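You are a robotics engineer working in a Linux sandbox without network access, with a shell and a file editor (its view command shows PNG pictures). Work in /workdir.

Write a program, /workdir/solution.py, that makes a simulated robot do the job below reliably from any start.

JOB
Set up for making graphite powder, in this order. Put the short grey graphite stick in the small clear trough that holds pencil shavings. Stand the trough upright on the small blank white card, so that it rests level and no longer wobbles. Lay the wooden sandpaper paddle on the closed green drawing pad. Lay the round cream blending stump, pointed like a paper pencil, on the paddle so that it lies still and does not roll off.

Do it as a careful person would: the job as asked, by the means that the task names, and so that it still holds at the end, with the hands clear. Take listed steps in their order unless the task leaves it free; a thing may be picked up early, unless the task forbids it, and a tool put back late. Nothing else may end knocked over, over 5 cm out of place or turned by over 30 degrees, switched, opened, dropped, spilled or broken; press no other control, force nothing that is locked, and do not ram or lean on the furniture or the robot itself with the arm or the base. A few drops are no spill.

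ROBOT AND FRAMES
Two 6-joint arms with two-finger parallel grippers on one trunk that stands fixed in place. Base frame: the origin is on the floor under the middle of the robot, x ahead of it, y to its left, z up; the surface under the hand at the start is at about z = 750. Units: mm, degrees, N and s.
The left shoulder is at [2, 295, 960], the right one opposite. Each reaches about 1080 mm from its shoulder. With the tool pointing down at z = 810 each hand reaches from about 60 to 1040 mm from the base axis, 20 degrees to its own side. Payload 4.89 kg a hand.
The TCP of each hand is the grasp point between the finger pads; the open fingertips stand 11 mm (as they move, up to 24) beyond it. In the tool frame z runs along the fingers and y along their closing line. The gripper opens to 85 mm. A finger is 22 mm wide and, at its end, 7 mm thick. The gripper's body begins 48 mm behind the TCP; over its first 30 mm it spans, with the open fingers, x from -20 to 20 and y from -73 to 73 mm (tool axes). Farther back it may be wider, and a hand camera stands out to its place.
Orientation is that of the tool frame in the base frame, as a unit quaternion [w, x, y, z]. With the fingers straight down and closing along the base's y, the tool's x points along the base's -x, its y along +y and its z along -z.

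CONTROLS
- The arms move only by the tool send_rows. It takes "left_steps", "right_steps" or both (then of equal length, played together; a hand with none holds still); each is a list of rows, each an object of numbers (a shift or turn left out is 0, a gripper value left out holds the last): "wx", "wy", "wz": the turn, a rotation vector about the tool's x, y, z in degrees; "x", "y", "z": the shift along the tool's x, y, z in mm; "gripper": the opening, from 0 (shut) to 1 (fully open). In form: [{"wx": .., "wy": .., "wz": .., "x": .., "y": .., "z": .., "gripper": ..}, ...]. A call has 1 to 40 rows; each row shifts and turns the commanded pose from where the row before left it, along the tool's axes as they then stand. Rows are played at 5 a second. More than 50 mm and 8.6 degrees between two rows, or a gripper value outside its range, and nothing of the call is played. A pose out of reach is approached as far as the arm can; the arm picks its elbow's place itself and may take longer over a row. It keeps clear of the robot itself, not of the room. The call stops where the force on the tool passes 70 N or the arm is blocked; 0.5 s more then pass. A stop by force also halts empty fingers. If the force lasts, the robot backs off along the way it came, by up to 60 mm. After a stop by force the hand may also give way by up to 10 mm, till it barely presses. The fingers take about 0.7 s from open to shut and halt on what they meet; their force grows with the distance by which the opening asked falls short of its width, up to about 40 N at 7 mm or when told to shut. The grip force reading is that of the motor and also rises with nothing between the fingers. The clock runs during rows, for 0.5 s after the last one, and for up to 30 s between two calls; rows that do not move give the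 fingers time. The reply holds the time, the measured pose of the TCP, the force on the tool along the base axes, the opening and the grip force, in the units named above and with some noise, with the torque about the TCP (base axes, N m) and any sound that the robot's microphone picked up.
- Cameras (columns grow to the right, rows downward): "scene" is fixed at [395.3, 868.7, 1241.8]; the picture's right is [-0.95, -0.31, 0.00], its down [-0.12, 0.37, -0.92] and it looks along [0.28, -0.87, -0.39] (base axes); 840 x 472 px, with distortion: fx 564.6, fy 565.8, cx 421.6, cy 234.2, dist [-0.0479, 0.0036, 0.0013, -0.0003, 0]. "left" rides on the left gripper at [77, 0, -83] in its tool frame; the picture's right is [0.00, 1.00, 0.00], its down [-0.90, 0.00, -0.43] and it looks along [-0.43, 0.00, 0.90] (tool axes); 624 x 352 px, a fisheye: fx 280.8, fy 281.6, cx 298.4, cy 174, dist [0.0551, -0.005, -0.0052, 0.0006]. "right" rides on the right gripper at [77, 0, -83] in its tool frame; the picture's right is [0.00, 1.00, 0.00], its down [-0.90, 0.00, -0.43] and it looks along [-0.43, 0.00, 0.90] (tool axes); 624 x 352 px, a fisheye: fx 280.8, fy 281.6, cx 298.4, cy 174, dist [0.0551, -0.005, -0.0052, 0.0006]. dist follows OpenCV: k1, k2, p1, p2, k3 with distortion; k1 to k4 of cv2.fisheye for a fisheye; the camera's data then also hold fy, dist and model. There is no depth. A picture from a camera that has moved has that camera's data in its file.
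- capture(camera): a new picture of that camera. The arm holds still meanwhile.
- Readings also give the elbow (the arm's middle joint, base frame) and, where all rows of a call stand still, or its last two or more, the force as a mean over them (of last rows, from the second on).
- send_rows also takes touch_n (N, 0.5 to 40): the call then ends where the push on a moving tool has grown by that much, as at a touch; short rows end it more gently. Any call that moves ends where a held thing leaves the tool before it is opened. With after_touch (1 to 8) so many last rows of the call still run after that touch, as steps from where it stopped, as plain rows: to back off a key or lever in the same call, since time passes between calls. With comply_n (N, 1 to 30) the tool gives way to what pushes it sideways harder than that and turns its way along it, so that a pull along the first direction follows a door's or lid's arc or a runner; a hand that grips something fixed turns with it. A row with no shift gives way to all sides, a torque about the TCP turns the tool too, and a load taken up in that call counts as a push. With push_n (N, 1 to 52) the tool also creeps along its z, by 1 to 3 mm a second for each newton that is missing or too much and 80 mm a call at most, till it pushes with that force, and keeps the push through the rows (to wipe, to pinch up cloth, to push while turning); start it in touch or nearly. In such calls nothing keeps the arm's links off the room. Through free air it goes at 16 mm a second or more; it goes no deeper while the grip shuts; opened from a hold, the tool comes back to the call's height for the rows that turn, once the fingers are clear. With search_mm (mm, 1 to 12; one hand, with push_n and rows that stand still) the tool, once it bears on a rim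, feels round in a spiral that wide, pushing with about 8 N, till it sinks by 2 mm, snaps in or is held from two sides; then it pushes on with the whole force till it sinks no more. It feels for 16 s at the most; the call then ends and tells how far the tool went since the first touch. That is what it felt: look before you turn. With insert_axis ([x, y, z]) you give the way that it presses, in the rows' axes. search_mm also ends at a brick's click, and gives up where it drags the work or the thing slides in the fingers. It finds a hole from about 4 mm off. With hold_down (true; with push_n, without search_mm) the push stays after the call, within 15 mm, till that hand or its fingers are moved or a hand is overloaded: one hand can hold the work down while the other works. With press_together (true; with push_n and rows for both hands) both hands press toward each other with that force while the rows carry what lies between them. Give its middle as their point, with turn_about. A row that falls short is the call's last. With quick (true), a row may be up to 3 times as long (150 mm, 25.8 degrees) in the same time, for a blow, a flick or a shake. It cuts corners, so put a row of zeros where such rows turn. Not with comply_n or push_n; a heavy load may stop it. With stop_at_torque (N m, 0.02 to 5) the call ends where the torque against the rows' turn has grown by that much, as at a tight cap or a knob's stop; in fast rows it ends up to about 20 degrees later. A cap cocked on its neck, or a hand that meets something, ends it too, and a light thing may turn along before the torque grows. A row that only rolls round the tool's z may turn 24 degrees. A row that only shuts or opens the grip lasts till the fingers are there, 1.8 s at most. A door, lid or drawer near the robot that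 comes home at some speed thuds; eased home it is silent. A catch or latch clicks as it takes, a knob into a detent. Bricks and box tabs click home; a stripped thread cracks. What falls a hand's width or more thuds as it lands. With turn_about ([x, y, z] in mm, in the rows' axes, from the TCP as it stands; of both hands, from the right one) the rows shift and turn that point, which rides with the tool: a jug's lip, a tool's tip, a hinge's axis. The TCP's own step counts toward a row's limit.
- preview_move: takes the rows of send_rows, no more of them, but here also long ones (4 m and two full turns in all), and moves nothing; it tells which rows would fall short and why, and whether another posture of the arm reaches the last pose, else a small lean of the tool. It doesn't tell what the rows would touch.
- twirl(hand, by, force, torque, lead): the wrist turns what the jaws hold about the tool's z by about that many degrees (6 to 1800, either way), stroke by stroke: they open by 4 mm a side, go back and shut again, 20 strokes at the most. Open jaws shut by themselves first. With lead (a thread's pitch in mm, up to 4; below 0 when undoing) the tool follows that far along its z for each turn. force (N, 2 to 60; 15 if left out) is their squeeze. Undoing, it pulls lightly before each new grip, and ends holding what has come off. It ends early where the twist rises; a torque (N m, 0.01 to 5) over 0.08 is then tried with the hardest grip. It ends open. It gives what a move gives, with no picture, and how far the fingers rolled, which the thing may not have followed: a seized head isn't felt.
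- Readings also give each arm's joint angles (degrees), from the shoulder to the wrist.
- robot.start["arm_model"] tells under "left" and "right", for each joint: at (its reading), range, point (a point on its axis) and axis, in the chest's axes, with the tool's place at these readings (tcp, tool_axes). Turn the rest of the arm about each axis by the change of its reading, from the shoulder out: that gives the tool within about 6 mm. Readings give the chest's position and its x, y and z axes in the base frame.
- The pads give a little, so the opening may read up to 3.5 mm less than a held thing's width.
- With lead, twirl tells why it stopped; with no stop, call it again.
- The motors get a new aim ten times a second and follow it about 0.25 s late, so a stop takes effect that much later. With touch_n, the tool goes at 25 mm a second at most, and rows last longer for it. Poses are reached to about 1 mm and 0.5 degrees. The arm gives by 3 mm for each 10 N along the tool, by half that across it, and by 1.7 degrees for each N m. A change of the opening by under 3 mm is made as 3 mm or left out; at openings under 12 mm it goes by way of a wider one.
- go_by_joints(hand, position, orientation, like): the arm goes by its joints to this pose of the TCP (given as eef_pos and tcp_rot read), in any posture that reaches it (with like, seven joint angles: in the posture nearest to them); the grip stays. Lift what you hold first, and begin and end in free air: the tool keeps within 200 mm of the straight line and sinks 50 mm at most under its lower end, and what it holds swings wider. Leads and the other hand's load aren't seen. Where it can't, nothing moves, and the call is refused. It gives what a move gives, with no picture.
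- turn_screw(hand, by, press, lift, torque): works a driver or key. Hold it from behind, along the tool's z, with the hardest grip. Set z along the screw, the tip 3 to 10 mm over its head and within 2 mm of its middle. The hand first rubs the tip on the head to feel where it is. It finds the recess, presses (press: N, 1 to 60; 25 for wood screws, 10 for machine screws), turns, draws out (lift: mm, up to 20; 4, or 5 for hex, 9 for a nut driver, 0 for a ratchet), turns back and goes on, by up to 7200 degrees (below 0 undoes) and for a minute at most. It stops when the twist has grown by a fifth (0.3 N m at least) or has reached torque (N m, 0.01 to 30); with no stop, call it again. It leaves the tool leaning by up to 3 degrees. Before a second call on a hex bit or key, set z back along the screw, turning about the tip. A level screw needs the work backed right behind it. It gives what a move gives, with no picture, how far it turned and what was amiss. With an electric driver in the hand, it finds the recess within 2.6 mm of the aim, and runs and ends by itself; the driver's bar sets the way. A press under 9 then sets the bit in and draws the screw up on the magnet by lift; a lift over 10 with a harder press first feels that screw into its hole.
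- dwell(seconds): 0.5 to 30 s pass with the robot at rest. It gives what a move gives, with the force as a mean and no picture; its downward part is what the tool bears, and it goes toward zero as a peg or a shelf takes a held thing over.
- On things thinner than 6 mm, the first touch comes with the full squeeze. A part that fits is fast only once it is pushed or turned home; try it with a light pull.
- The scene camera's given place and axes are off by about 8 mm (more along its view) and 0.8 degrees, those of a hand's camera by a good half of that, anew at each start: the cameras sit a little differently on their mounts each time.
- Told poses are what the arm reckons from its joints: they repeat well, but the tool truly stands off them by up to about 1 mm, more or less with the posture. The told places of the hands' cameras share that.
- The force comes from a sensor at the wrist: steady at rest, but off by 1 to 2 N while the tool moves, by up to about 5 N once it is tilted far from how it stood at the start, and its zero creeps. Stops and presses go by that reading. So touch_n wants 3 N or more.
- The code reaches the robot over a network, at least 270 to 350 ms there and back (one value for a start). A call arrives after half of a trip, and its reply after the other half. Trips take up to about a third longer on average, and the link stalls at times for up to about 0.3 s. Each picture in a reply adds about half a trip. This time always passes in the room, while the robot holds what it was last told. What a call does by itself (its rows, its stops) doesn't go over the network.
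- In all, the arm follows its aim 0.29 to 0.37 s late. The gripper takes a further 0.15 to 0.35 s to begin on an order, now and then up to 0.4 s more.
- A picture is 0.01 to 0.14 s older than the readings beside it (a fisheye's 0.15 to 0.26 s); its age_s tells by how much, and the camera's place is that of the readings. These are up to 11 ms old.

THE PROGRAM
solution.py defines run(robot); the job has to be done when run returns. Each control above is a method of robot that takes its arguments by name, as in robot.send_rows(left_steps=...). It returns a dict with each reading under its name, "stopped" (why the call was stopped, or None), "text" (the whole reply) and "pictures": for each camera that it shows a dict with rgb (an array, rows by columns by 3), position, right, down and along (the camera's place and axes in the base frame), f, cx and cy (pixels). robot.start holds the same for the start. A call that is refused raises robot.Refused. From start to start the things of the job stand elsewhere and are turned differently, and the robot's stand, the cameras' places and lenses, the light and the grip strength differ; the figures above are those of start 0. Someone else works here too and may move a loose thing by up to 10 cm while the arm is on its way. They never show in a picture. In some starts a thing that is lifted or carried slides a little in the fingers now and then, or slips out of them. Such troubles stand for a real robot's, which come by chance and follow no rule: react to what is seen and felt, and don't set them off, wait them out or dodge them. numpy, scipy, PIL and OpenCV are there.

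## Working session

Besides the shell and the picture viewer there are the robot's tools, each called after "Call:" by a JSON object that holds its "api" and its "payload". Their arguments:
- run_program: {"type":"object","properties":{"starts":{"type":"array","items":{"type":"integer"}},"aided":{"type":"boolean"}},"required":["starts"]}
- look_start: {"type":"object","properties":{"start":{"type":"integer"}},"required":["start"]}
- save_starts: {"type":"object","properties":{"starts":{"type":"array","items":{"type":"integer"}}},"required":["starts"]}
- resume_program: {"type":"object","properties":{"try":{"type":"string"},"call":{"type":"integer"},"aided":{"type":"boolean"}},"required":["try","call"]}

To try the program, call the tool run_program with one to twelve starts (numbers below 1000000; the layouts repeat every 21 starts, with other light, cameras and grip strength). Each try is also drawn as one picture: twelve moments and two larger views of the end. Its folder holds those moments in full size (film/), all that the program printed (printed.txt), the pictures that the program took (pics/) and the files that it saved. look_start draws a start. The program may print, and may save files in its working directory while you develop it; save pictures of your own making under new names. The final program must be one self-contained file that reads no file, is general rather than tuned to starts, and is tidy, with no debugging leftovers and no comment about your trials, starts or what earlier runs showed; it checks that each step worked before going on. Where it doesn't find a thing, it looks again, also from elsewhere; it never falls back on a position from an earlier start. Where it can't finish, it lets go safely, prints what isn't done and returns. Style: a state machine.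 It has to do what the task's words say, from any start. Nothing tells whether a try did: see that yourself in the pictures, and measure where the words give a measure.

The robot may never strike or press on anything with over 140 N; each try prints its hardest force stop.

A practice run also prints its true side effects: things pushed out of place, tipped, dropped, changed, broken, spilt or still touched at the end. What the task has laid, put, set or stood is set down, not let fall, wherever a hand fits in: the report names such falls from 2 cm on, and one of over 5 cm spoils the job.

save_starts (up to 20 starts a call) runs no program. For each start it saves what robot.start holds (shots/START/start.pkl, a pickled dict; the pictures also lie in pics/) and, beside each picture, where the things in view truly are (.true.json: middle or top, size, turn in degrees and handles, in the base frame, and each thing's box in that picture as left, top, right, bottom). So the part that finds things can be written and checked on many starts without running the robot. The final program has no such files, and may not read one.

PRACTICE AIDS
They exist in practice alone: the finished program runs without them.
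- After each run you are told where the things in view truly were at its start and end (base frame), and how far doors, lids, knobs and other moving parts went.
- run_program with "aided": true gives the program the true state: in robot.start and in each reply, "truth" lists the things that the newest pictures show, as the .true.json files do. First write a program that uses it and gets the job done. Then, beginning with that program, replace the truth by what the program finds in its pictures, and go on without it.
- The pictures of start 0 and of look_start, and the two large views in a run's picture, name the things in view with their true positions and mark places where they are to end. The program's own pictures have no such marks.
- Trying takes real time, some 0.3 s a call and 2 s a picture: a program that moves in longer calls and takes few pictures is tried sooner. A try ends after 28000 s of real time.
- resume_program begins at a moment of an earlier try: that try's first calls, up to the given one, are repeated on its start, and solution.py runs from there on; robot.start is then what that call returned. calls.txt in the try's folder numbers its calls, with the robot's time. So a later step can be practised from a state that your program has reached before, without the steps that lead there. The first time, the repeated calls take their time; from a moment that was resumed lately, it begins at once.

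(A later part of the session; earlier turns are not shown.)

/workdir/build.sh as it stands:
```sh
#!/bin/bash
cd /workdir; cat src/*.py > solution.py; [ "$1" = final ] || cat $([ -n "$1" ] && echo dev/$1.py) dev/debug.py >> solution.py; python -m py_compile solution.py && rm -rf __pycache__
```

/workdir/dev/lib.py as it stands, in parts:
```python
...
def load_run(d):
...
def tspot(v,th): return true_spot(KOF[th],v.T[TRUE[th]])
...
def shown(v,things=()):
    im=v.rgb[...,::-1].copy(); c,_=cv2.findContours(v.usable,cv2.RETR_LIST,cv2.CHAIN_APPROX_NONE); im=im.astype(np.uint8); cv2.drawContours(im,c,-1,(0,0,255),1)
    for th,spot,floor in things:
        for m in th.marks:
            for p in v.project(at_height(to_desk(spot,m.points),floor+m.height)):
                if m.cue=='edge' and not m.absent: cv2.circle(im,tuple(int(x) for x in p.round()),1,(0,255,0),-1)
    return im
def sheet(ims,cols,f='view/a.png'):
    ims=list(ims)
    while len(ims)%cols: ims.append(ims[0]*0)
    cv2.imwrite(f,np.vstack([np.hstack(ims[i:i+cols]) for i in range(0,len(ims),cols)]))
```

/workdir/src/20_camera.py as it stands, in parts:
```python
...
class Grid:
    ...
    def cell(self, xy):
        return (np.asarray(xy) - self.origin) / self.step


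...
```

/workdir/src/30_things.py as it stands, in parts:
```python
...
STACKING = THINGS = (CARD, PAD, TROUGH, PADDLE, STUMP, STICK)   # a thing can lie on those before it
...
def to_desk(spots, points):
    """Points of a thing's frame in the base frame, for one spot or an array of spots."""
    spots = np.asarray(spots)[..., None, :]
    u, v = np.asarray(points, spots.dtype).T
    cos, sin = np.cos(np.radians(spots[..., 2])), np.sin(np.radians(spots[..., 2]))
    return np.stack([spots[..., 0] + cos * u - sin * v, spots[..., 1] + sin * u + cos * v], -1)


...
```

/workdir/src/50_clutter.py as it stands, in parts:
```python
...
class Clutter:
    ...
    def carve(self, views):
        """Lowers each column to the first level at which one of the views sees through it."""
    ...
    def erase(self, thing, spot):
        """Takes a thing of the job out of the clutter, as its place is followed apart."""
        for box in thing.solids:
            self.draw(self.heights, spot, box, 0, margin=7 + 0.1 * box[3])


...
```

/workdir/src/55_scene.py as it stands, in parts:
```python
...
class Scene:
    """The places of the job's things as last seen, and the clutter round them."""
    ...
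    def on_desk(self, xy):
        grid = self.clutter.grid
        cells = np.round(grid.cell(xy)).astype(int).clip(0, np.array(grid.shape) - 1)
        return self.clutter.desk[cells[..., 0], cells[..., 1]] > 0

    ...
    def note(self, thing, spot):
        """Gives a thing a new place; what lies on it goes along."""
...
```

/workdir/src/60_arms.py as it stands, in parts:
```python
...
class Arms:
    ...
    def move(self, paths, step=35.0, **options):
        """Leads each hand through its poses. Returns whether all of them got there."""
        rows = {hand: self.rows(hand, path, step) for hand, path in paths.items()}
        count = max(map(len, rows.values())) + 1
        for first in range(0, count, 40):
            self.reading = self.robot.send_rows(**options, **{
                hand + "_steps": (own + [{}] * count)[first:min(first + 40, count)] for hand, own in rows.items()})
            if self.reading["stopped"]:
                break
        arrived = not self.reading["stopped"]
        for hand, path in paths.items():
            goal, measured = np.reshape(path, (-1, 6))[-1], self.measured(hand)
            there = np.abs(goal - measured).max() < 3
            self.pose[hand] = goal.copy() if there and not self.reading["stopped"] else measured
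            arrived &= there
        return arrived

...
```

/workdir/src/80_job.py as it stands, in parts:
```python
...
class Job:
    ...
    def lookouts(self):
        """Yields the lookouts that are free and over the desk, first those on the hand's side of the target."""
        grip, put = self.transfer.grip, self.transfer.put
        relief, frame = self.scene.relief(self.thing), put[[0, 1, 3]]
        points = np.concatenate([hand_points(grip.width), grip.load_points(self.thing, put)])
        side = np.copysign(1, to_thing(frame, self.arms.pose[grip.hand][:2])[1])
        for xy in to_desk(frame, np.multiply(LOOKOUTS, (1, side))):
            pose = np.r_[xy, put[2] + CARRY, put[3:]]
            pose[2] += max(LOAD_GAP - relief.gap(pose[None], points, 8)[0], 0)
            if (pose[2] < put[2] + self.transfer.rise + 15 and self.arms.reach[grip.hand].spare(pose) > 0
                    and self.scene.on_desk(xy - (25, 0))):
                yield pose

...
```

Call:
{"api": "run_program", "payload": {"starts": [0,1,4,6], "aided": true}}

```text
start 0: the program ran to its end; ended at 295 s after 128 calls; force stops 0; side effects: none; picture: runs/008_start0/film.png
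truly, at the start (base frame, mm): graphite stick middle [629.0, -515.0, 753.0], turned 119.0 degrees; shavings tray middle [493.0, -411.0, 769.0], turned -23.0 degrees; small mount board middle [546.0, -117.0, 751.0], turned -19.0 degrees; sandpaper lead pointer middle [988.0, -219.0, 754.0], turned 52.0 degrees; drawing pad middle [597.0, 159.0, 755.0], turned -75.0 degrees; blending stump middle [920.0, 376.0, 755.0], turned 57.0 degrees; block eraser middle [800.0, -75.0, 756.0], turned 10.0 degrees; drawing pencil middle [848.0, 54.0, 753.0], turned -1.0 degrees; drawing pencil middle [853.0, 46.0, 753.0], turned -1.0 degrees; drawing pencil middle [855.0, 39.0, 753.0], turned -1.0 degrees; drawing pencil middle [857.0, 170.0, 754.0], turned 71.0 degrees; battery eraser middle [834.0, -144.0, 759.0], turned -6.0 degrees; sharpener crank middle [675.0, -626.0, 830.0], turned to 90.0 degrees (shut 0.0, open 360.0)
truly, at the end (base frame, mm): graphite stick middle [543.0, -114.0, 760.0], turned -124.0 degrees; shavings tray middle [552.0, -120.0, 771.0], turned 56.0 degrees; small mount board middle [546.0, -117.0, 751.0], turned -19.0 degrees; sandpaper lead pointer middle [590.0, 158.0, 764.0], turned 45.0 degrees; drawing pad middle [597.0, 159.0, 755.0], turned -75.0 degrees; blending stump middle [609.0, 178.0, 774.0], turned 46.0 degrees; sharpener crank middle [675.0, -626.0, 830.0], turned to 90.0 degrees (shut 0.0, open 360.0)
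truly, parts that move: sharpener crank turns from 0 (shut) to 360 (open) degrees: 90 at the start, 90 to 90 on the way, 90 at the end; lamp switch turns from -9 (shut) to 9 (open) degrees: 9 at the start, 9 to 9 on the way, 9 at the end; left desk drawer slides from 0 (shut) to 330 (open) mm: 0 at the start, 0 to 0 on the way, 0 at the end; right desk drawer slides from 0 (shut) to 330 (open) mm: 0 at the start, 0 to 0 on the way, 0 at the end; eraser button slides from 0 (shut) to 2 (open) mm: -0 at the start, -0 to -0 on the way, -0 at the end; eraser nib turns from 0 (shut) to 360 (open) degrees: -0 at the start, -0 to -0 on the way, -0 at the end; spray button slides from 0 (shut) to 6 (open) mm: -0 at the start, -0 to -0 on the way, -0 at the end
Done: stick in the trough, trough on the card, paddle on the pad, stump on the paddle.
states 47 {'choose_step': 6, 'plan': 6, 'approach': 6, 'grasp': 5} pics 33

start 1: the program ran to its end; ended at 207 s after 92 calls; force stops 0; side effects: none; picture: runs/008_start1/film.png
truly, at the start (base frame, mm): graphite stick middle [651.0, -456.0, 753.0], turned -109.0 degrees; shavings tray middle [531.0, -334.0, 769.0], turned 60.0 degrees; small mount board middle [592.0, -129.0, 751.0], turned 28.0 degrees; sandpaper lead pointer middle [970.0, -260.0, 754.0], turned -85.0 degrees; drawing pad middle [530.0, 376.0, 755.0], turned 148.0 degrees; blending stump middle [866.0, 532.0, 755.0], turned -161.0 degrees; shading study middle [830.0, -445.0, 751.0], turned -2.0 degrees; eraser button middle [804.0, -197.0, 769.0], slid to -0.0 (shut 0.0, open 2.0); battery eraser middle [783.0, -194.0, 759.0], turned -6.0 degrees; sharpener crank middle [625.0, -677.0, 830.0], turned to 90.0 degrees (shut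 0.0, open 360.0); block eraser middle [750.0, -125.0, 756.0], turned 10.0 degrees; spray button middle [1050.0, -450.0, 887.0], slid to -0.0 (shut 0.0, open 6.0); kneaded eraser middle [865.0, -120.0, 756.0]; drawing pencil middle [1050.0, -320.0, 836.0], turned -90.0 degrees; drawing pencil middle [1050.0, -292.0, 845.0], turned -90.0 degrees; fixative spray middle [1050.0, -450.0, 813.0], turned -90.0 degrees
truly, at the end (base frame, mm): graphite stick middle [588.0, -133.0, 760.0], turned -76.0 degrees; shavings tray middle [599.0, -128.0, 771.0], turned 103.0 degrees; small mount board middle [592.0, -129.0, 751.0], turned 28.0 degrees; sandpaper lead pointer middle [970.0, -260.0, 754.0], turned -85.0 degrees; drawing pad middle [530.0, 376.0, 755.0], turned 148.0 degrees; blending stump middle [866.0, 532.0, 755.0], turned -161.0 degrees; blending brush middle [830.0, 450.0, 754.0], turned 0.0 degrees; sharpener crank middle [625.0, -677.0, 830.0], turned to 90.0 degrees (shut 0.0, open 360.0); sketch sheet middle [825.0, 158.0, 750.0], its own corners [[676.0, 262.0, 750.0], [677.0, 52.0, 750.0], [974.0, 53.0, 750.0], [973.0, 263.0, 750.0]], 100% lying open; drawing pencil middle [807.0, 120.0, 754.0], turned 71.0 degrees
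truly, parts that move: eraser button slides from 0 (shut) to 2 (open) mm: -0 at the start, -0 to -0 on the way, -0 at the end; sharpener crank turns from 0 (shut) to 360 (open) degrees: 90 at the start, 90 to 90 on the way, 90 at the end; spray button slides from 0 (shut) to 6 (open) mm: -0 at the start, -0 to -0 on the way, -0 at the end; lamp arm turns from 0 (shut) to -70 (open) degrees: -0 at the start, -0 to -0 on the way, -0 at the end; lamp switch turns from -9 (shut) to 9 (open) degrees: 9 at the start, 9 to 9 on the way, 9 at the end; lamp head turns from 0 (shut) to 45 (open) degrees: -0 at the start, -0 to -0 on the way, -0 at the end; eraser nib turns from 0 (shut) to 360 (open) degrees: -0 at the start, -0 to -0 on the way, -0 at the end
Stopped: no hand can take the sandpaper paddle where it lies.
Not done: the sandpaper paddle is not seen on the drawing pad.
Not done: the blending stump is not seen on the sandpaper paddle.
states 22 {'inspect': 1} pics 30

start 4: the program ran to its end; ended at 232 s after 102 calls; force stops 0; side effects: none; picture: runs/008_start4/film.png
truly, at the start (base frame, mm): graphite stick middle [351.0, -207.0, 753.0], turned -111.0 degrees; shavings tray middle [276.0, -37.0, 769.0], turned 86.0 degrees; small mount board middle [440.0, -69.0, 751.0], turned 49.0 degrees; sandpaper lead pointer middle [800.0, -149.0, 754.0], turned 79.0 degrees; drawing pad middle [409.0, 136.0, 755.0], turned -80.0 degrees; blending stump middle [906.0, 256.0, 755.0], turned 97.0 degrees; drawing pencil middle [657.0, 170.0, 754.0], turned 71.0 degrees; sketch sheet middle [675.0, 208.0, 750.0], its own corners [[526.0, 312.0, 750.0], [527.0, 102.0, 750.0], [824.0, 103.0, 750.0], [823.0, 313.0, 750.0]], 100% lying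 open; shading study middle [680.0, -395.0, 751.0], turned -2.0 degrees; drawing pencil middle [648.0, 54.0, 753.0], turned -1.0 degrees; drawing pencil middle [653.0, 46.0, 753.0], turned -1.0 degrees; spray button middle [900.0, -400.0, 887.0], slid to -0.0 (shut 0.0, open 6.0); drawing pencil middle [655.0, 38.0, 753.0], turned -1.0 degrees; yellow artificial flower bunch middle [744.0, 70.0, 782.0], turned -90.0 degrees; blue artificial flower bunch middle [747.0, 58.0, 784.0], turned -90.0 degrees; red artificial flower bunch middle [761.0, 76.0, 783.0], turned -90.0 degrees
truly, at the end (base frame, mm): graphite stick middle [265.0, -36.0, 758.0], turned -95.0 degrees; shavings tray middle [276.0, -37.0, 769.0], turned 86.0 degrees; small mount board middle [440.0, -69.0, 751.0], turned 49.0 degrees; sandpaper lead pointer middle [800.0, -149.0, 754.0], turned 79.0 degrees; drawing pad middle [409.0, 136.0, 755.0], turned -80.0 degrees; blending stump middle [906.0, 256.0, 755.0], turned 97.0 degrees; sharpener crank middle [475.0, -627.0, 830.0], turned to 90.0 degrees (shut 0.0, open 360.0); blending brush middle [680.0, 500.0, 754.0], turned 0.0 degrees; ruler middle [670.0, 760.0, 751.0], turned -2.0 degrees
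truly, parts that move: spray button slides from 0 (shut) to 6 (open) mm: -0 at the start, -0 to -0 on the way, -0 at the end; lamp switch turns from -9 (shut) to 9 (open) degrees: 9 at the start, 9 to 9 on the way, 9 at the end; lamp head turns from 0 (shut) to 45 (open) degrees: -0 at the start, -0 to -0 on the way, -0 at the end; eraser button slides from 0 (shut) to 2 (open) mm: -0 at the start, -0 to -0 on the way, -0 at the end; sharpener crank turns from 0 (shut) to 360 (open) degrees: 90 at the start, 90 to 90 on the way, 90 at the end; eraser nib turns from 0 (shut) to 360 (open) degrees: -0 at the start, -0 to -0 on the way, -0 at the end; right desk drawer slides from 0 (shut) to 330 (open) mm: 0 at the start, 0 to 0 on the way, 0 at the end
Stopped: the right hand can't get out of the way.
Not done: the shavings trough is not seen on the white card.
Not done: the sandpaper paddle is not seen on the drawing pad.
Not done: the blending stump is not seen on the sandpaper paddle.
states 45 {'plan': 5, 'put_back': 3, 'search_near': 3} pics 25

start 6: the program ran to its end; ended at 272 s after 114 calls; force stops 0; side effects: none; picture: runs/008_start6/film.png
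truly, at the start (base frame, mm): graphite stick middle [496.0, -302.0, 753.0], turned -90.0 degrees; shavings tray middle [427.0, -122.0, 769.0], turned 91.0 degrees; small mount board middle [592.0, 60.0, 751.0], turned -59.0 degrees; sandpaper lead pointer middle [685.0, -232.0, 754.0], turned 84.0 degrees; drawing pad middle [465.0, 317.0, 755.0], turned 161.0 degrees; blending stump middle [696.0, 378.0, 755.0], turned -15.0 degrees; drawing pencil middle [807.0, 170.0, 754.0], turned 71.0 degrees; sketch sheet middle [825.0, 208.0, 750.0], its own corners [[676.0, 312.0, 750.0], [677.0, 102.0, 750.0], [974.0, 103.0, 750.0], [973.0, 313.0, 750.0]], 100% lying open; drawing pencil middle [798.0, 54.0, 753.0], turned -1.0 degrees; drawing pencil middle [803.0, 46.0, 753.0], turned -1.0 degrees; drawing pencil middle [805.0, 38.0, 753.0], turned -1.0 degrees; battery eraser middle [784.0, -144.0, 759.0], turned -6.0 degrees; yellow artificial flower bunch middle [894.0, 70.0, 782.0], turned -90.0 degrees; eraser button middle [804.0, -147.0, 769.0], slid to -0.0 (shut 0.0, open 2.0); blue artificial flower bunch middle [897.0, 58.0, 784.0], turned -90.0 degrees; sharpener crank middle [625.0, -627.0, 830.0], turned to 90.0 degrees (shut 0.0, open 360.0)
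truly, at the end (base frame, mm): graphite stick middle [585.0, 64.0, 760.0], turned -132.0 degrees; shavings tray middle [594.0, 56.0, 771.0], turned 46.0 degrees; small mount board middle [592.0, 60.0, 751.0], turned -59.0 degrees; sandpaper lead pointer middle [471.0, 323.0, 764.0], turned 42.0 degrees; drawing pad middle [465.0, 317.0, 755.0], turned 161.0 degrees; blending stump middle [497.0, 346.0, 774.0], turned 42.0 degrees; sharpener crank middle [625.0, -627.0, 830.0], turned to 90.0 degrees (shut 0.0, open 360.0); left desk drawer middle [600.0, 570.0, 654.0], slid to 0.0 (shut 0.0, open 330.0)
truly, parts that move: eraser button slides from 0 (shut) to 2 (open) mm: -0 at the start, -0 to -0 on the way, -0 at the end; sharpener crank turns from 0 (shut) to 360 (open) degrees: 90 at the start, 90 to 90 on the way, 90 at the end; lamp switch turns from -9 (shut) to 9 (open) degrees: 9 at the start, 9 to 9 on the way, 9 at the end; right desk drawer slides from 0 (shut) to 330 (open) mm: 0 at the start, 0 to 0 on the way, 0 at the end; left desk drawer slides from 0 (shut) to 330 (open) mm: 0 at the start, 0 to 0 on the way, 0 at the end; lamp head turns from 0 (shut) to 45 (open) degrees: -0 at the start, -0 to -0 on the way, -0 at the end; spray button slides from 0 (shut) to 6 (open) mm: -0 at the start, -0 to -0 on the way, -0 at the end; eraser nib turns from 0 (shut) to 360 (open) degrees: -0 at the start, -0 to -0 on the way, -0 at the end
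Done: stick in the trough, trough on the card, paddle on the pad, stump on the paddle.
states 41 {} pics 31
```

```bash
cd /workdir; cut -c1-170 runs/008_start0/out.txt | sed -n 8,200p | grep -v 'move.* ok' | head -110
```

```text
choose_step None t 32.7 pic 16
plan graphite stick t 32.7 pic 16
    plan right u -8 open 27 cost 10.8 26.0 [ 616.8 -521.9  777.8 -151.2  -16.     0. ] [ 491.7 -414.9  781.8 -113.7  -16.     0. ] 
approach graphite stick t 32.7 pic 16
    grip right 27.0 -> 27.2 0.1
    see graphite stick 1 s0.77 q0.77 v1.00 [ 629.2 -515.6   28.8] err [ 0.1  0.6 -0.2]
grasp graphite stick t 60.0 pic 17
    grip right 3.0 -> 6.8 37.1
lift graphite stick t 69.6 pic 17
aim graphite stick t 71.3 pic 17
    see shavings trough 1 s0.67 q0.67 v1.00 [ 498.3 -401.8   66.3] err [ 0.5 -1.2 -0.7]
carry graphite stick t 73.8 pic 18
set_down graphite stick t 76.9 pic 18
    move right SHORT [ 492.7 -414.5  776.8 -113.7  -16.     0. ] top 776.8 err [-1.  -0.3  5.1 -0.1  0.1 -0.2] stopped in row 9 (right hand): the force on the tool change
    grip right 15.0 -> 14.8 0.1
verify graphite stick t 88.7 pic 18
    grip right 85.0 -> 85.2 0.0
    see shavings trough 1 s0.68 q0.69 v0.90 [ 497.2 -402.1   66.3] err [-0.2 -0.4 -0.7]
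    see graphite stick 1 s0.94 q0.94 v1.00 [ 498.7 -401.9 -293.8] err [-0.4  0.6  0.2]
choose_step graphite stick t 92.4 pic 19
plan shavings trough t 92.4 pic 19
    plan right u 0 open 78 cost 0.0 4.4 [ 497.2 -402.1  784.5 -113.7    0.    -0. ] [ 542.5 -114.4  786.5  -34.3    0.     0. ] 
approach shavings trough t 92.4 pic 19
    grip right 78.0 -> 78.0 0.0
    see shavings trough 1 s0.72 q0.74 v0.88 [ 497.4 -401.7   67.5] err [ 0.2 -0.4  0.5]
grasp shavings trough t 96.9 pic 20
    grip right 54.0 -> 58.0 18.6
lift shavings trough t 106.4 pic 20
aim shavings trough t 108.1 pic 20
    see white card 1 s0.84 q0.91 v0.83 [ 546.6 -117.2  160.7] err [ 0.7 -0.  -0.3]
carry shavings trough t 112.2 pic 21
set_down shavings trough t 115.1 pic 21
    move right SHORT [ 542.5 -114.4  781.5  -34.3    0.     0. ] top 781.5 err [ 0.6 -0.1 10.9 -0.1  0.3  0.1] stopped in row 5 (right hand): the force on the tool change
    move right SHORT [ 543.1 -114.5  785.5  -34.4    0.3    0.1] top 785.5 err [0.  0.1 6.8 0.  0.  0. ] stopped in row 5 (right hand): the force on the tool changed by a
    grip right 66.0 -> 66.0 0.1
verify shavings trough t 126.6 pic 21
    grip right 85.0 -> 85.2 0.0
    see white card 1 s0.82 q0.90 v0.78 [ 546.6 -117.2  160.7] err [ 0.7 -0.  -0.3]
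    see shavings trough 1 s0.75 q0.76 v0.88 [ 542.9 -113.8 -214.4] err [ 1.   0.  -0.4]
choose_step shavings trough t 130.3 pic 22
plan sandpaper paddle t 130.3 pic 22
    plan right u 15 open 52 cost 7.2 18.2 [ 992.4 -215.4  777.3   51.    24.     0. ] [595.8 161.9 787.3  44.9  24.    0. ] 
approach sandpaper paddle t 130.3 pic 22
    grip right 52.0 -> 52.0 0.0
    see sandpaper paddle 1 s0.80 q0.88 v0.78 [ 988.1 -219.6   51.6] err [-0.4 -0.4 -0.4]
grasp sandpaper paddle t 139.3 pic 23
    grip right 28.0 -> 27.9 0.1
    grip right 52.0 -> 52.0 0.1
plan sandpaper paddle t 152.7 pic 23
    plan right u 15 open 52 cost 7.2 18.2 [ 992.2 -214.4  777.3   51.6   24.     0. ] [595.8 161.9 787.3  44.9  24.    0. ] 
approach sandpaper paddle t 152.7 pic 23
    grip right 52.0 -> 52.0 0.0
    see sandpaper paddle 1 s0.70 q0.82 v0.59 [ 914.9 -219.1   51.9] err [-1.5  0.2 -0.1]
choose_step sandpaper paddle t 155.7 pic 24
plan sandpaper paddle t 155.7 pic 24
    plan right u 15 open 52 cost 0.0 10.9 [ 924.1 -207.3  774.8   51.9    0.     0. ] [601.7 167.8 784.8  44.9   0.    0. ] 
approach sandpaper paddle t 155.7 pic 24
    grip right 52.0 -> 52.0 0.0
    see sandpaper paddle 1 s0.86 q0.88 v0.94 [ 915.2 -219.3   51.9] err [-1.5 -0.2 -0.1]
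grasp sandpaper paddle t 160.8 pic 25
    grip right 28.0 -> 32.0 19.2
lift sandpaper paddle t 170.7 pic 25
aim sandpaper paddle t 172.3 pic 25
    see drawing pad 1 s0.69 q0.82 v0.53 [596.9 158.8  14.9] err [-0.2 -0.2 -0.1]
carry sandpaper paddle t 177.5 pic 26
set_down sandpaper paddle t 180.4 pic 26
    move right SHORT [601.7 167.8 779.8  44.9   0.    0. ] top 779.8 err [-1.2  0.5  9.8  0.3  0.1  0.1] stopped in row 6 (right hand): the force on the tool changed by a
    move right SHORT [600.5 168.3 783.8  45.2   0.1   0.1] top 783.8 err [0.1 0.1 5.8 0.  0.  0. ] stopped in row 6 (right hand): the force on the tool changed by as much
    grip right 40.0 -> 40.0 0.1
verify sandpaper paddle t 192.5 pic 26
    grip right 85.0 -> 84.8 0.0
    see drawing pad 1 s0.74 q0.80 v0.74 [597.3 158.6  14.9] err [ 0.2 -0.5 -0.1]
    see sandpaper paddle 1 s0.86 q0.88 v0.94 [589.7 157.4  45.2] err [-0.6 -0.2  0.2]
choose_step sandpaper paddle t 196.1 pic 27
plan blending stump t 196.1 pic 27
    plan left u 0 open 31 cost 0.0 5.6 [921.1 376.4 775.8  57.3   0.    0. ] [612.3 180.1 794.8  45.2   0.    0. ] 
approach blending stump t 196.1 pic 27
    grip left 31.0 -> 30.8 0.0
    see blending stump 1 s0.89 q0.89 v1.00 [921.6 378.5  57.3] err [3.  0.  0.3]
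grasp blending stump t 215.6 pic 28
    grip left 7.0 -> 11.2 19.3
lift blending stump t 224.9 pic 28
aim blending stump t 226.6 pic 28
    see sandpaper paddle 1 s0.82 q0.90 v0.79 [588.7 158.5  45.7] err [-0.6  1.3  0.7]
carry blending stump t 231.3 pic 29
set_down blending stump t 235.0 pic 29
    move left SHORT [611.  181.4 789.8  45.7   0.    0. ] top 789.8 err [ 2.2  0.8  4.9  0.3 -0.   0. ] stopped in row 10 (left hand): the force on the tool changed by as
    grip left 19.0 -> 18.9 0.0
verify blending stump t 245.7 pic 29
    grip left 85.0 -> 85.2 0.0
    see sandpaper paddle 1 s0.71 q0.86 v0.52 [590.2 158.9  45.2] err [0.8 0.5 0.2]
    see blending stump 1 s0.83 q0.83 v1.00 [611.9 181.   45.9] err [ 4.1 -0.  -0.1]
choose_step blending stump t 249.6 pic 30
review blending stump t 249.6 pic 30
    grip right 85.0 -> 84.8 0.2
    see white card 1 s0.81 q0.91 v0.75 [ 546.3 -117.1  160.7] err [ 0.3 -0.  -0.3]
    see shavings trough 1 s0.70 q0.71 v0.88 [ 542.7 -113.9 -214.4] err [ 1.1  0.1 -0.4]
    see graphite stick 1 s0.97 q0.97 v1.00 [ 543.6 -113.8 -574.5] err [ 0.4  0.5 -0.5]
    grip left 85.0 -> 85.2 0.1
    see drawing pad 1 s0.78 q0.85 v0.74 [597.3 158.6  14.9] err [ 0.2 -0.5 -0.1]
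    see sandpaper paddle 1 s0.72 q0.85 v0.55 [589.2 158.9  45.7] err [0.1 1.2 0.7]
    see blending stump 1 s0.81 q0.81 v1.00 [610.  178.3  45.7] err [ 0.9 -0.5 -0.3]
watch blending stump t 279.4 pic 32
    see blending stump 1 s0.80 q0.80 v1.00 [610.  178.3  45.5] err [ 0.9 -0.5 -0.5]
finish blending stump t 287.0 pic 33
{'survey': 15.3, 'choose_step': 0.0, 'plan': 4.1, 'approach': 2.6, 'grasp': 0.1, 'lift': 0.0, 'aim': 2.1, 'carry': 0.1, 'set_down': 0.1, 'verify': 4.4, 'review': 3.8, 'wa
```

```bash
cd /workdir && cut -c1-200 runs/008_start4/out.txt | sed -n 28,90p; echo; tail -22 runs/008_start1/out.txt | cut -c1-170
```

```text
    move right ok [272.1 -28.3 860.   61.6   0.    0. ] top 860.0 err [-0.1  0.8 -0.3 -0.1 -0.4 -0.2]  
    grip right 85.0 -> 85.3 0.1
    see shavings trough 1 s0.69 q0.69 v1.00 [265.8 -36.9 175.9] err [ 0.1  0.7 -0.1]
choose_step graphite stick t 100.1 pic 18
plan graphite stick t 100.1 pic 18
    plan right u 0 open 27 cost 0.0 16.4 [ 351.7 -207.7  775.8  158.9    0.     0. ] [265.8 -36.9 779.8 175.9   0.    0. ] 
approach graphite stick t 100.1 pic 18
    grip right 27.0 -> 27.5 0.1
    move right ok [ 351.7 -207.7  845.8  158.9    0.     0. ] top 860.0 err [-0.4 -0.1  0.1 -0.  -0.   0. ]  
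    see graphite stick 1 s0.87 q0.87 v1.00 [ 351.8 -207.4  158.9] err [ 0.9 -0.1 -0.1]
grasp graphite stick t 107.8 pic 19
    grip right 3.0 -> 6.7 40.3
lift graphite stick t 117.1 pic 19
aim graphite stick t 118.9 pic 19
put_back graphite stick t 118.9 pic 19
carry graphite stick t 118.9 pic 19
    move right ok [ 351.8 -207.4  793.8  158.9    0.     0. ] top 793.8 err [-0.4  0.4  0.4 -0.  -0.   0.1]  
set_down graphite stick t 120.0 pic 19
    move right SHORT [ 351.8 -207.4  770.8  158.9    0.     0. ] top 770.8 err [-0.1  0.3  5.  -0.   0.1  0.1] stopped in row 10 (right hand): the force on the tool changed by as much as was asked; th
    grip right 15.0 -> 14.7 0.1
verify graphite stick t 131.0 pic 19
search_near graphite stick t 131.0 pic 19
    move right ok [270.6 -28.1 860.   61.8   0.    0. ] top 860.0 err [ 0.1 -0.3 -1.4 -0.1 -0.1 -0.2]  
    grip right 85.0 -> 85.3 0.0
    see shavings trough 1 s0.69 q0.69 v1.00 [265.5 -36.9 175.9] err [ 0.4  0.7 -0.1]
choose_step graphite stick t 137.8 pic 20
plan graphite stick t 137.8 pic 20
    plan right u 0 open 27 cost 0.0 16.4 [ 351.6 -207.1  775.8  158.9    0.     0. ] [265.5 -36.9 779.8 175.9   0.    0. ] 
approach graphite stick t 137.8 pic 20
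    grip right 27.0 -> 27.5 0.1
    move right ok [ 351.6 -207.1  845.8  158.9    0.     0. ] top 860.0 err [-0.3 -0.1 -0.4  0.  -0.1  0.1]  
    see graphite stick 1 s0.87 q0.87 v1.00 [ 351.9 -207.2  158.9] err [ 1.   0.1 -0.1]
grasp graphite stick t 145.7 pic 21
    grip right 3.0 -> 6.7 39.8
lift graphite stick t 155.7 pic 21
aim graphite stick t 157.4 pic 21
put_back graphite stick t 157.4 pic 21
carry graphite stick t 157.4 pic 21
    move right ok [ 351.9 -207.2  793.8  158.9    0.     0. ] top 793.8 err [-0.6 -0.1 -0.1  0.  -0.1  0.1]  
set_down graphite stick t 158.5 pic 21
    move right SHORT [ 351.9 -207.2  770.8  158.9    0.     0. ] top 770.8 err [-0.1 -0.1  4.9  0.  -0.   0.2] stopped in row 10 (right hand): the force on the tool changed by as much as was asked; th
    grip right 15.0 -> 14.7 0.0
verify graphite stick t 169.3 pic 21
search_near graphite stick t 169.3 pic 21
    move right ok [270.3 -28.1 860.   61.8   0.    0. ] top 860.0 err [ 0.2 -0.1 -0.1  0.  -0.1 -0.2]  
    grip right 85.0 -> 85.3 0.1
    see shavings trough 1 s0.68 q0.68 v1.00 [266.2 -37.  176.4] err [-0.3  0.7  0.4]
choose_step graphite stick t 176.3 pic 22
plan graphite stick t 176.3 pic 22
    plan right u 0 open 27 cost 0.0 16.4 [ 351.8 -207.4  775.8  -21.1    0.     0. ] [266.2 -37.  779.8  -3.6   0.    0. ] 
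approach graphite stick t 176.3 pic 22
    grip right 27.0 -> 27.5 0.0
    move right ok [ 351.8 -207.4  845.8  -21.1    0.     0. ] top 860.0 err [ 0.3 -0.1  0.1  0.  -0.2  0.3]  
    see graphite stick 1 s0.84 q0.84 v1.00 [ 351.6 -207.   158.9] err [ 0.6  0.2 -0.1]
grasp graphite stick t 183.5 pic 23
    grip right 3.0 -> 6.7 39.6
lift graphite stick t 193.4 pic 23
aim graphite stick t 195.1 pic 23
    move right ok [ 279.6 -143.   797.8   -3.6    0.     0. ] top 797.8 err [-0.   0.1  0.3  0.   0.1 -0.1]  
    see shavings trough 1 s0.71 q0.71 v1.00 [266.3 -36.3 175.3] err [-0.2 -0.  -0.7]
carry graphite stick t 197.3 pic 24
    move right ok [266.3 -36.3 825.8  -4.7   0.    0. ] top 825.8 err [ 0.1 -0.   0.4  0.1  0.2  0.4]  
set_down graphite stick t 203.4 pic 24

    grip right 85.0 -> 85.2 0.1
    move right ok [ 920.4 -258.6  975.    90.     0.     0. ] top 975.0 err [ 0.7  1.2  0.1  0.2 -0.1  0.1]  
    grip right 85.0 -> 85.2 0.0
    move right ok [ 923.8 -278.   975.   -70.     0.     0. ] top 975.0 err [ 0.7  1.4 -0.3 -0.  -0.1 -0.1]  
    grip right 85.0 -> 85.2 0.0
    move right ok [ 911.  -265.1  888.   160.     0.     0. ] top 975.0 err [ 0.1  1.6  0.  -0.   0.3  0.1]  
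    grip right 85.0 -> 85.2 0.1
    see sandpaper paddle 4 s0.85 q0.85 v1.00 [ 969.  -260.   275.1] err [-0.1 -1.   0.1]
    move right ok [ 360. -600. 1000.  -20.    0.    0.] top 1000.0 err [ 1.   0.8  1.4  0.3 -0.2 -0.2]  
    move left ok [540.7 375.8 860.   -5.3   0.    0. ] top 1000.0 err [ 0.5  0.2 -1.5  0.1  0.1  0. ]  
    grip left 85.0 -> 85.2 0.1
    move left ok [533.4 386.4 860.   74.7   0.    0. ] top 860.0 err [ 0.   0.8 -1.7  0.1  0.  -0.2]  
    grip left 85.0 -> 85.2 0.1
    move left ok [531.6 366.8 860.  -85.3   0.    0. ] top 860.0 err [ 0.   0.6 -1.6  0.  -0.2  0.2]  
    grip left 85.0 -> 85.2 0.1
    move left ok [522.6 382.5 860.  144.7   0.    0. ] top 860.0 err [ 0.2  1.1 -1.8  0.2  0.  -0.1]  
    grip left 85.0 -> 85.2 0.1
    see drawing pad 4 s0.78 q0.78 v1.00 [530.7 376.7 237.8] err [-1.   0.2 -0.2]
plan sandpaper paddle t 201.2 pic 30
    grip left 97.2 -> 85.2 0.1
    grip right 97.2 -> 85.2 0.2
{'survey': 16.5, 'choose_step': 0.0, 'plan': 1.0, 'approach': 0.7, 'grasp': 0.0, 'lift': 0.0, 'aim': 0.7, 'carry': 0.0, 'set_down': 0.0, 'verify': 1.5, 'inspect': 1.7}
```

```bash
cd /workdir && tail -16 runs/008_start4/out.txt | cut -c1-220; cat > dev/t_map.py <<'E'
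import sys; sys.path.insert(0,'dev')
from lib import *
def scene_of(d,upto=None):
    views,m=load_run(d); sc=Scene(views[:16])
    for th in STACKING:
        s=tspot(views[15],th); sc.note(th,s); sc.clutter.erase(th,s)
    if upto: sc.clutter.carve([v for v in views[16:upto] if v.tag!='aim'])
    return sc,views
def paint(sc,h=None):
    h=sc.clutter.heights if h is None else h
    im=cv2.applyColorMap((np.sqrt(np.clip(h,0,190)/190)*255).astype(np.uint8),cv2.COLORMAP_JET); im[h==0]=60; im[sc.clutter.desk==0]=0
    for th,s in sc.spots.items():
        for b in th.solids:
            c=sc.clutter.grid.cell(to_desk(s,[(b[0],-b[2]),(b[1],-b[2]),(b[1],b[2]),(b[0],b[2])]))
            cv2.polylines(im,[c[:,::-1].round().astype(np.int32)],True,(255,255,255))
    return im[::-1,::-1].copy()
if __name__=='__main__':
    sheet([paint(scene_of(d)[0]) for d in sys.argv[1:]],2)
E
python dev/t_map.py runs/008_start{0,1,4,6}; python - <<'E'
import sys; sys.path.insert(0,'/workdir/dev')
from lib import *
views,m=load_run('/workdir/runs/008_start1'); sheet([shown(v) for v in views[22:26]],2,'/workdir/view/b.png')
E
```

```text
    move right ok [266.3 -36.3 825.8  -4.7   0.    0. ] top 825.8 err [ 0.1 -0.   0.4  0.1  0.2  0.4]  
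set_down graphite stick t 203.4 pic 24
    move right SHORT [266.3 -36.3 774.8  -4.7   0.    0. ] top 774.8 err [-0.2  0.2  6.1  0.1  0.2  0.4] stopped in row 9 (right hand): the force on the tool changed by as much as was asked; the commanded pose now l [-0.
    grip right 15.0 -> 14.7 0.1
verify graphite stick t 215.4 pic 24
    grip right 85.0 -> 85.3 0.0
    see shavings trough 1 s0.70 q0.71 v0.89 [265.6 -36.2 175.3] err [ 0.5 -0.1 -0.7]
    see graphite stick 1 s0.97 q0.97 v1.00 [ 265.5  -35.9 -184.6] err [0.5 0.1 0.4]
choose_step graphite stick t 219.3 pic 25
plan shavings trough t 219.3 pic 25
    plan left u 0 open 78 cost 0.0 4.8 [ 265.6  -36.2  784.5 -184.7    0.    -0. ] [ 436.4  -72.3  786.5 -145.7    0.     0. ] 
approach shavings trough t 219.3 pic 25
    move right SHORT [ 360. -600. 1000.  -20.    0.    0.] top 1000.0 err [-1.2  0.3  3.2 -0.  -0.2 -0.4]  [-0.1, 0.4, -0.6]
    grip left 97.3 -> 85.3 0.0
    grip right 97.3 -> 85.3 0.2
{'survey': 18.6, 'choose_step': 0.0, 'plan': 2.2, 'approach': 1.6, 'grasp': 0.0, 'lift': 0.0, 'aim': 0.3, 'put_back': 0.0, 'carry': 0.1, 'set_down': 0.1, 'verify': 0.8, 'search_near': 1.1}
```

View /workdir/view/a.png

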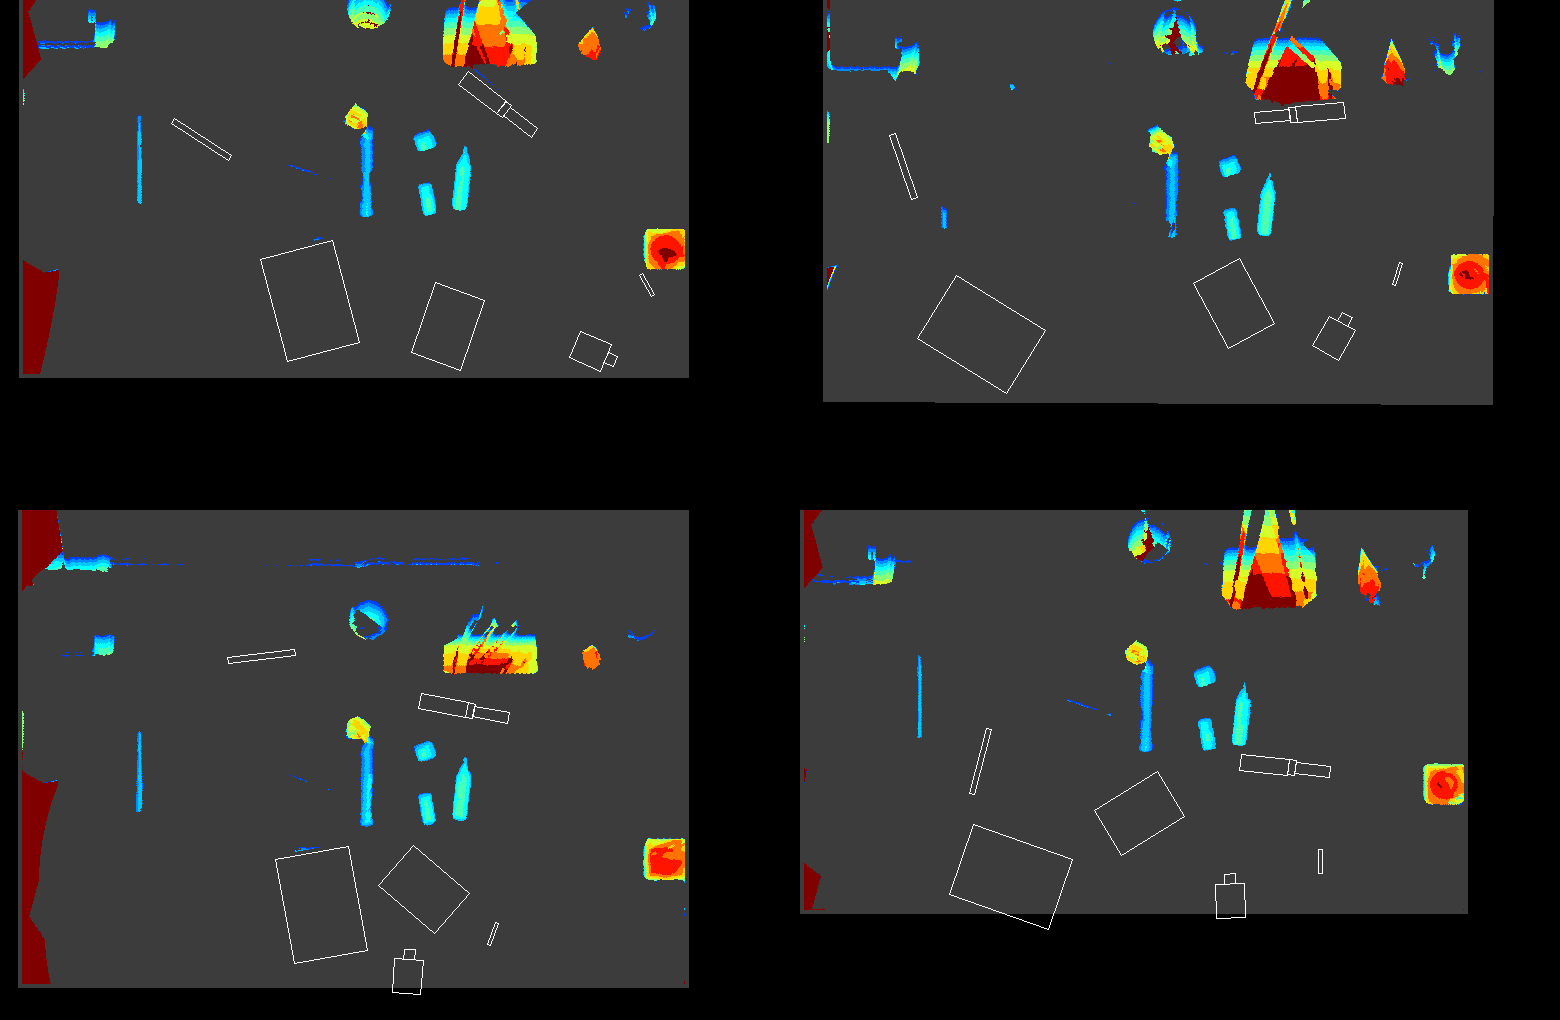

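View /workdir/view/b.png

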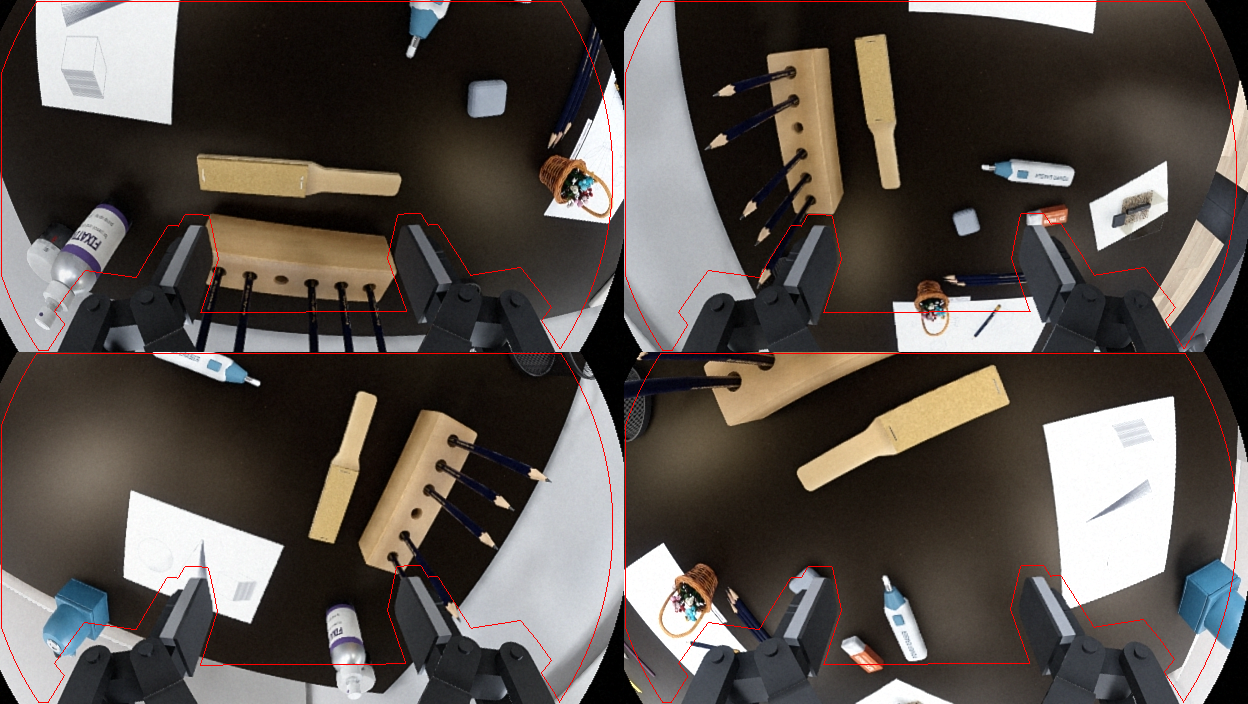

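```bash
cd /workdir && cat > dev/ed.py <<'E'
def sub(f,a,b,n=1):
    f='/workdir/'+f; s=open(f).read(); assert s.count(a)>=1,(f,a); open(f,'w').write(s.replace(a,b) if n==0 else s.replace(a,b,n))
def between(f,a,b,new):
    f='/workdir/'+f; s=open(f).read(); i=s.index(a); j=s.index(b,i) if b else len(s); open(f,'w').write(s[:i]+new+s[j:])
E
python - <<'E'
import sys; sys.path.insert(0,'/workdir/dev')
from ed import *
sub('src/60_arms.py',"np.abs(goal - measured).max() < 3","np.abs(goal - measured).max() < 7")
sub('src/80_job.py',"""                    and self.scene.on_desk(xy - (25, 0))):""","""                    and (self.scene.on_desk(xy - (25, 0)) or np.allclose(xy, put[:2]))):""")
E
./build.sh
```

```text
(no output)
```

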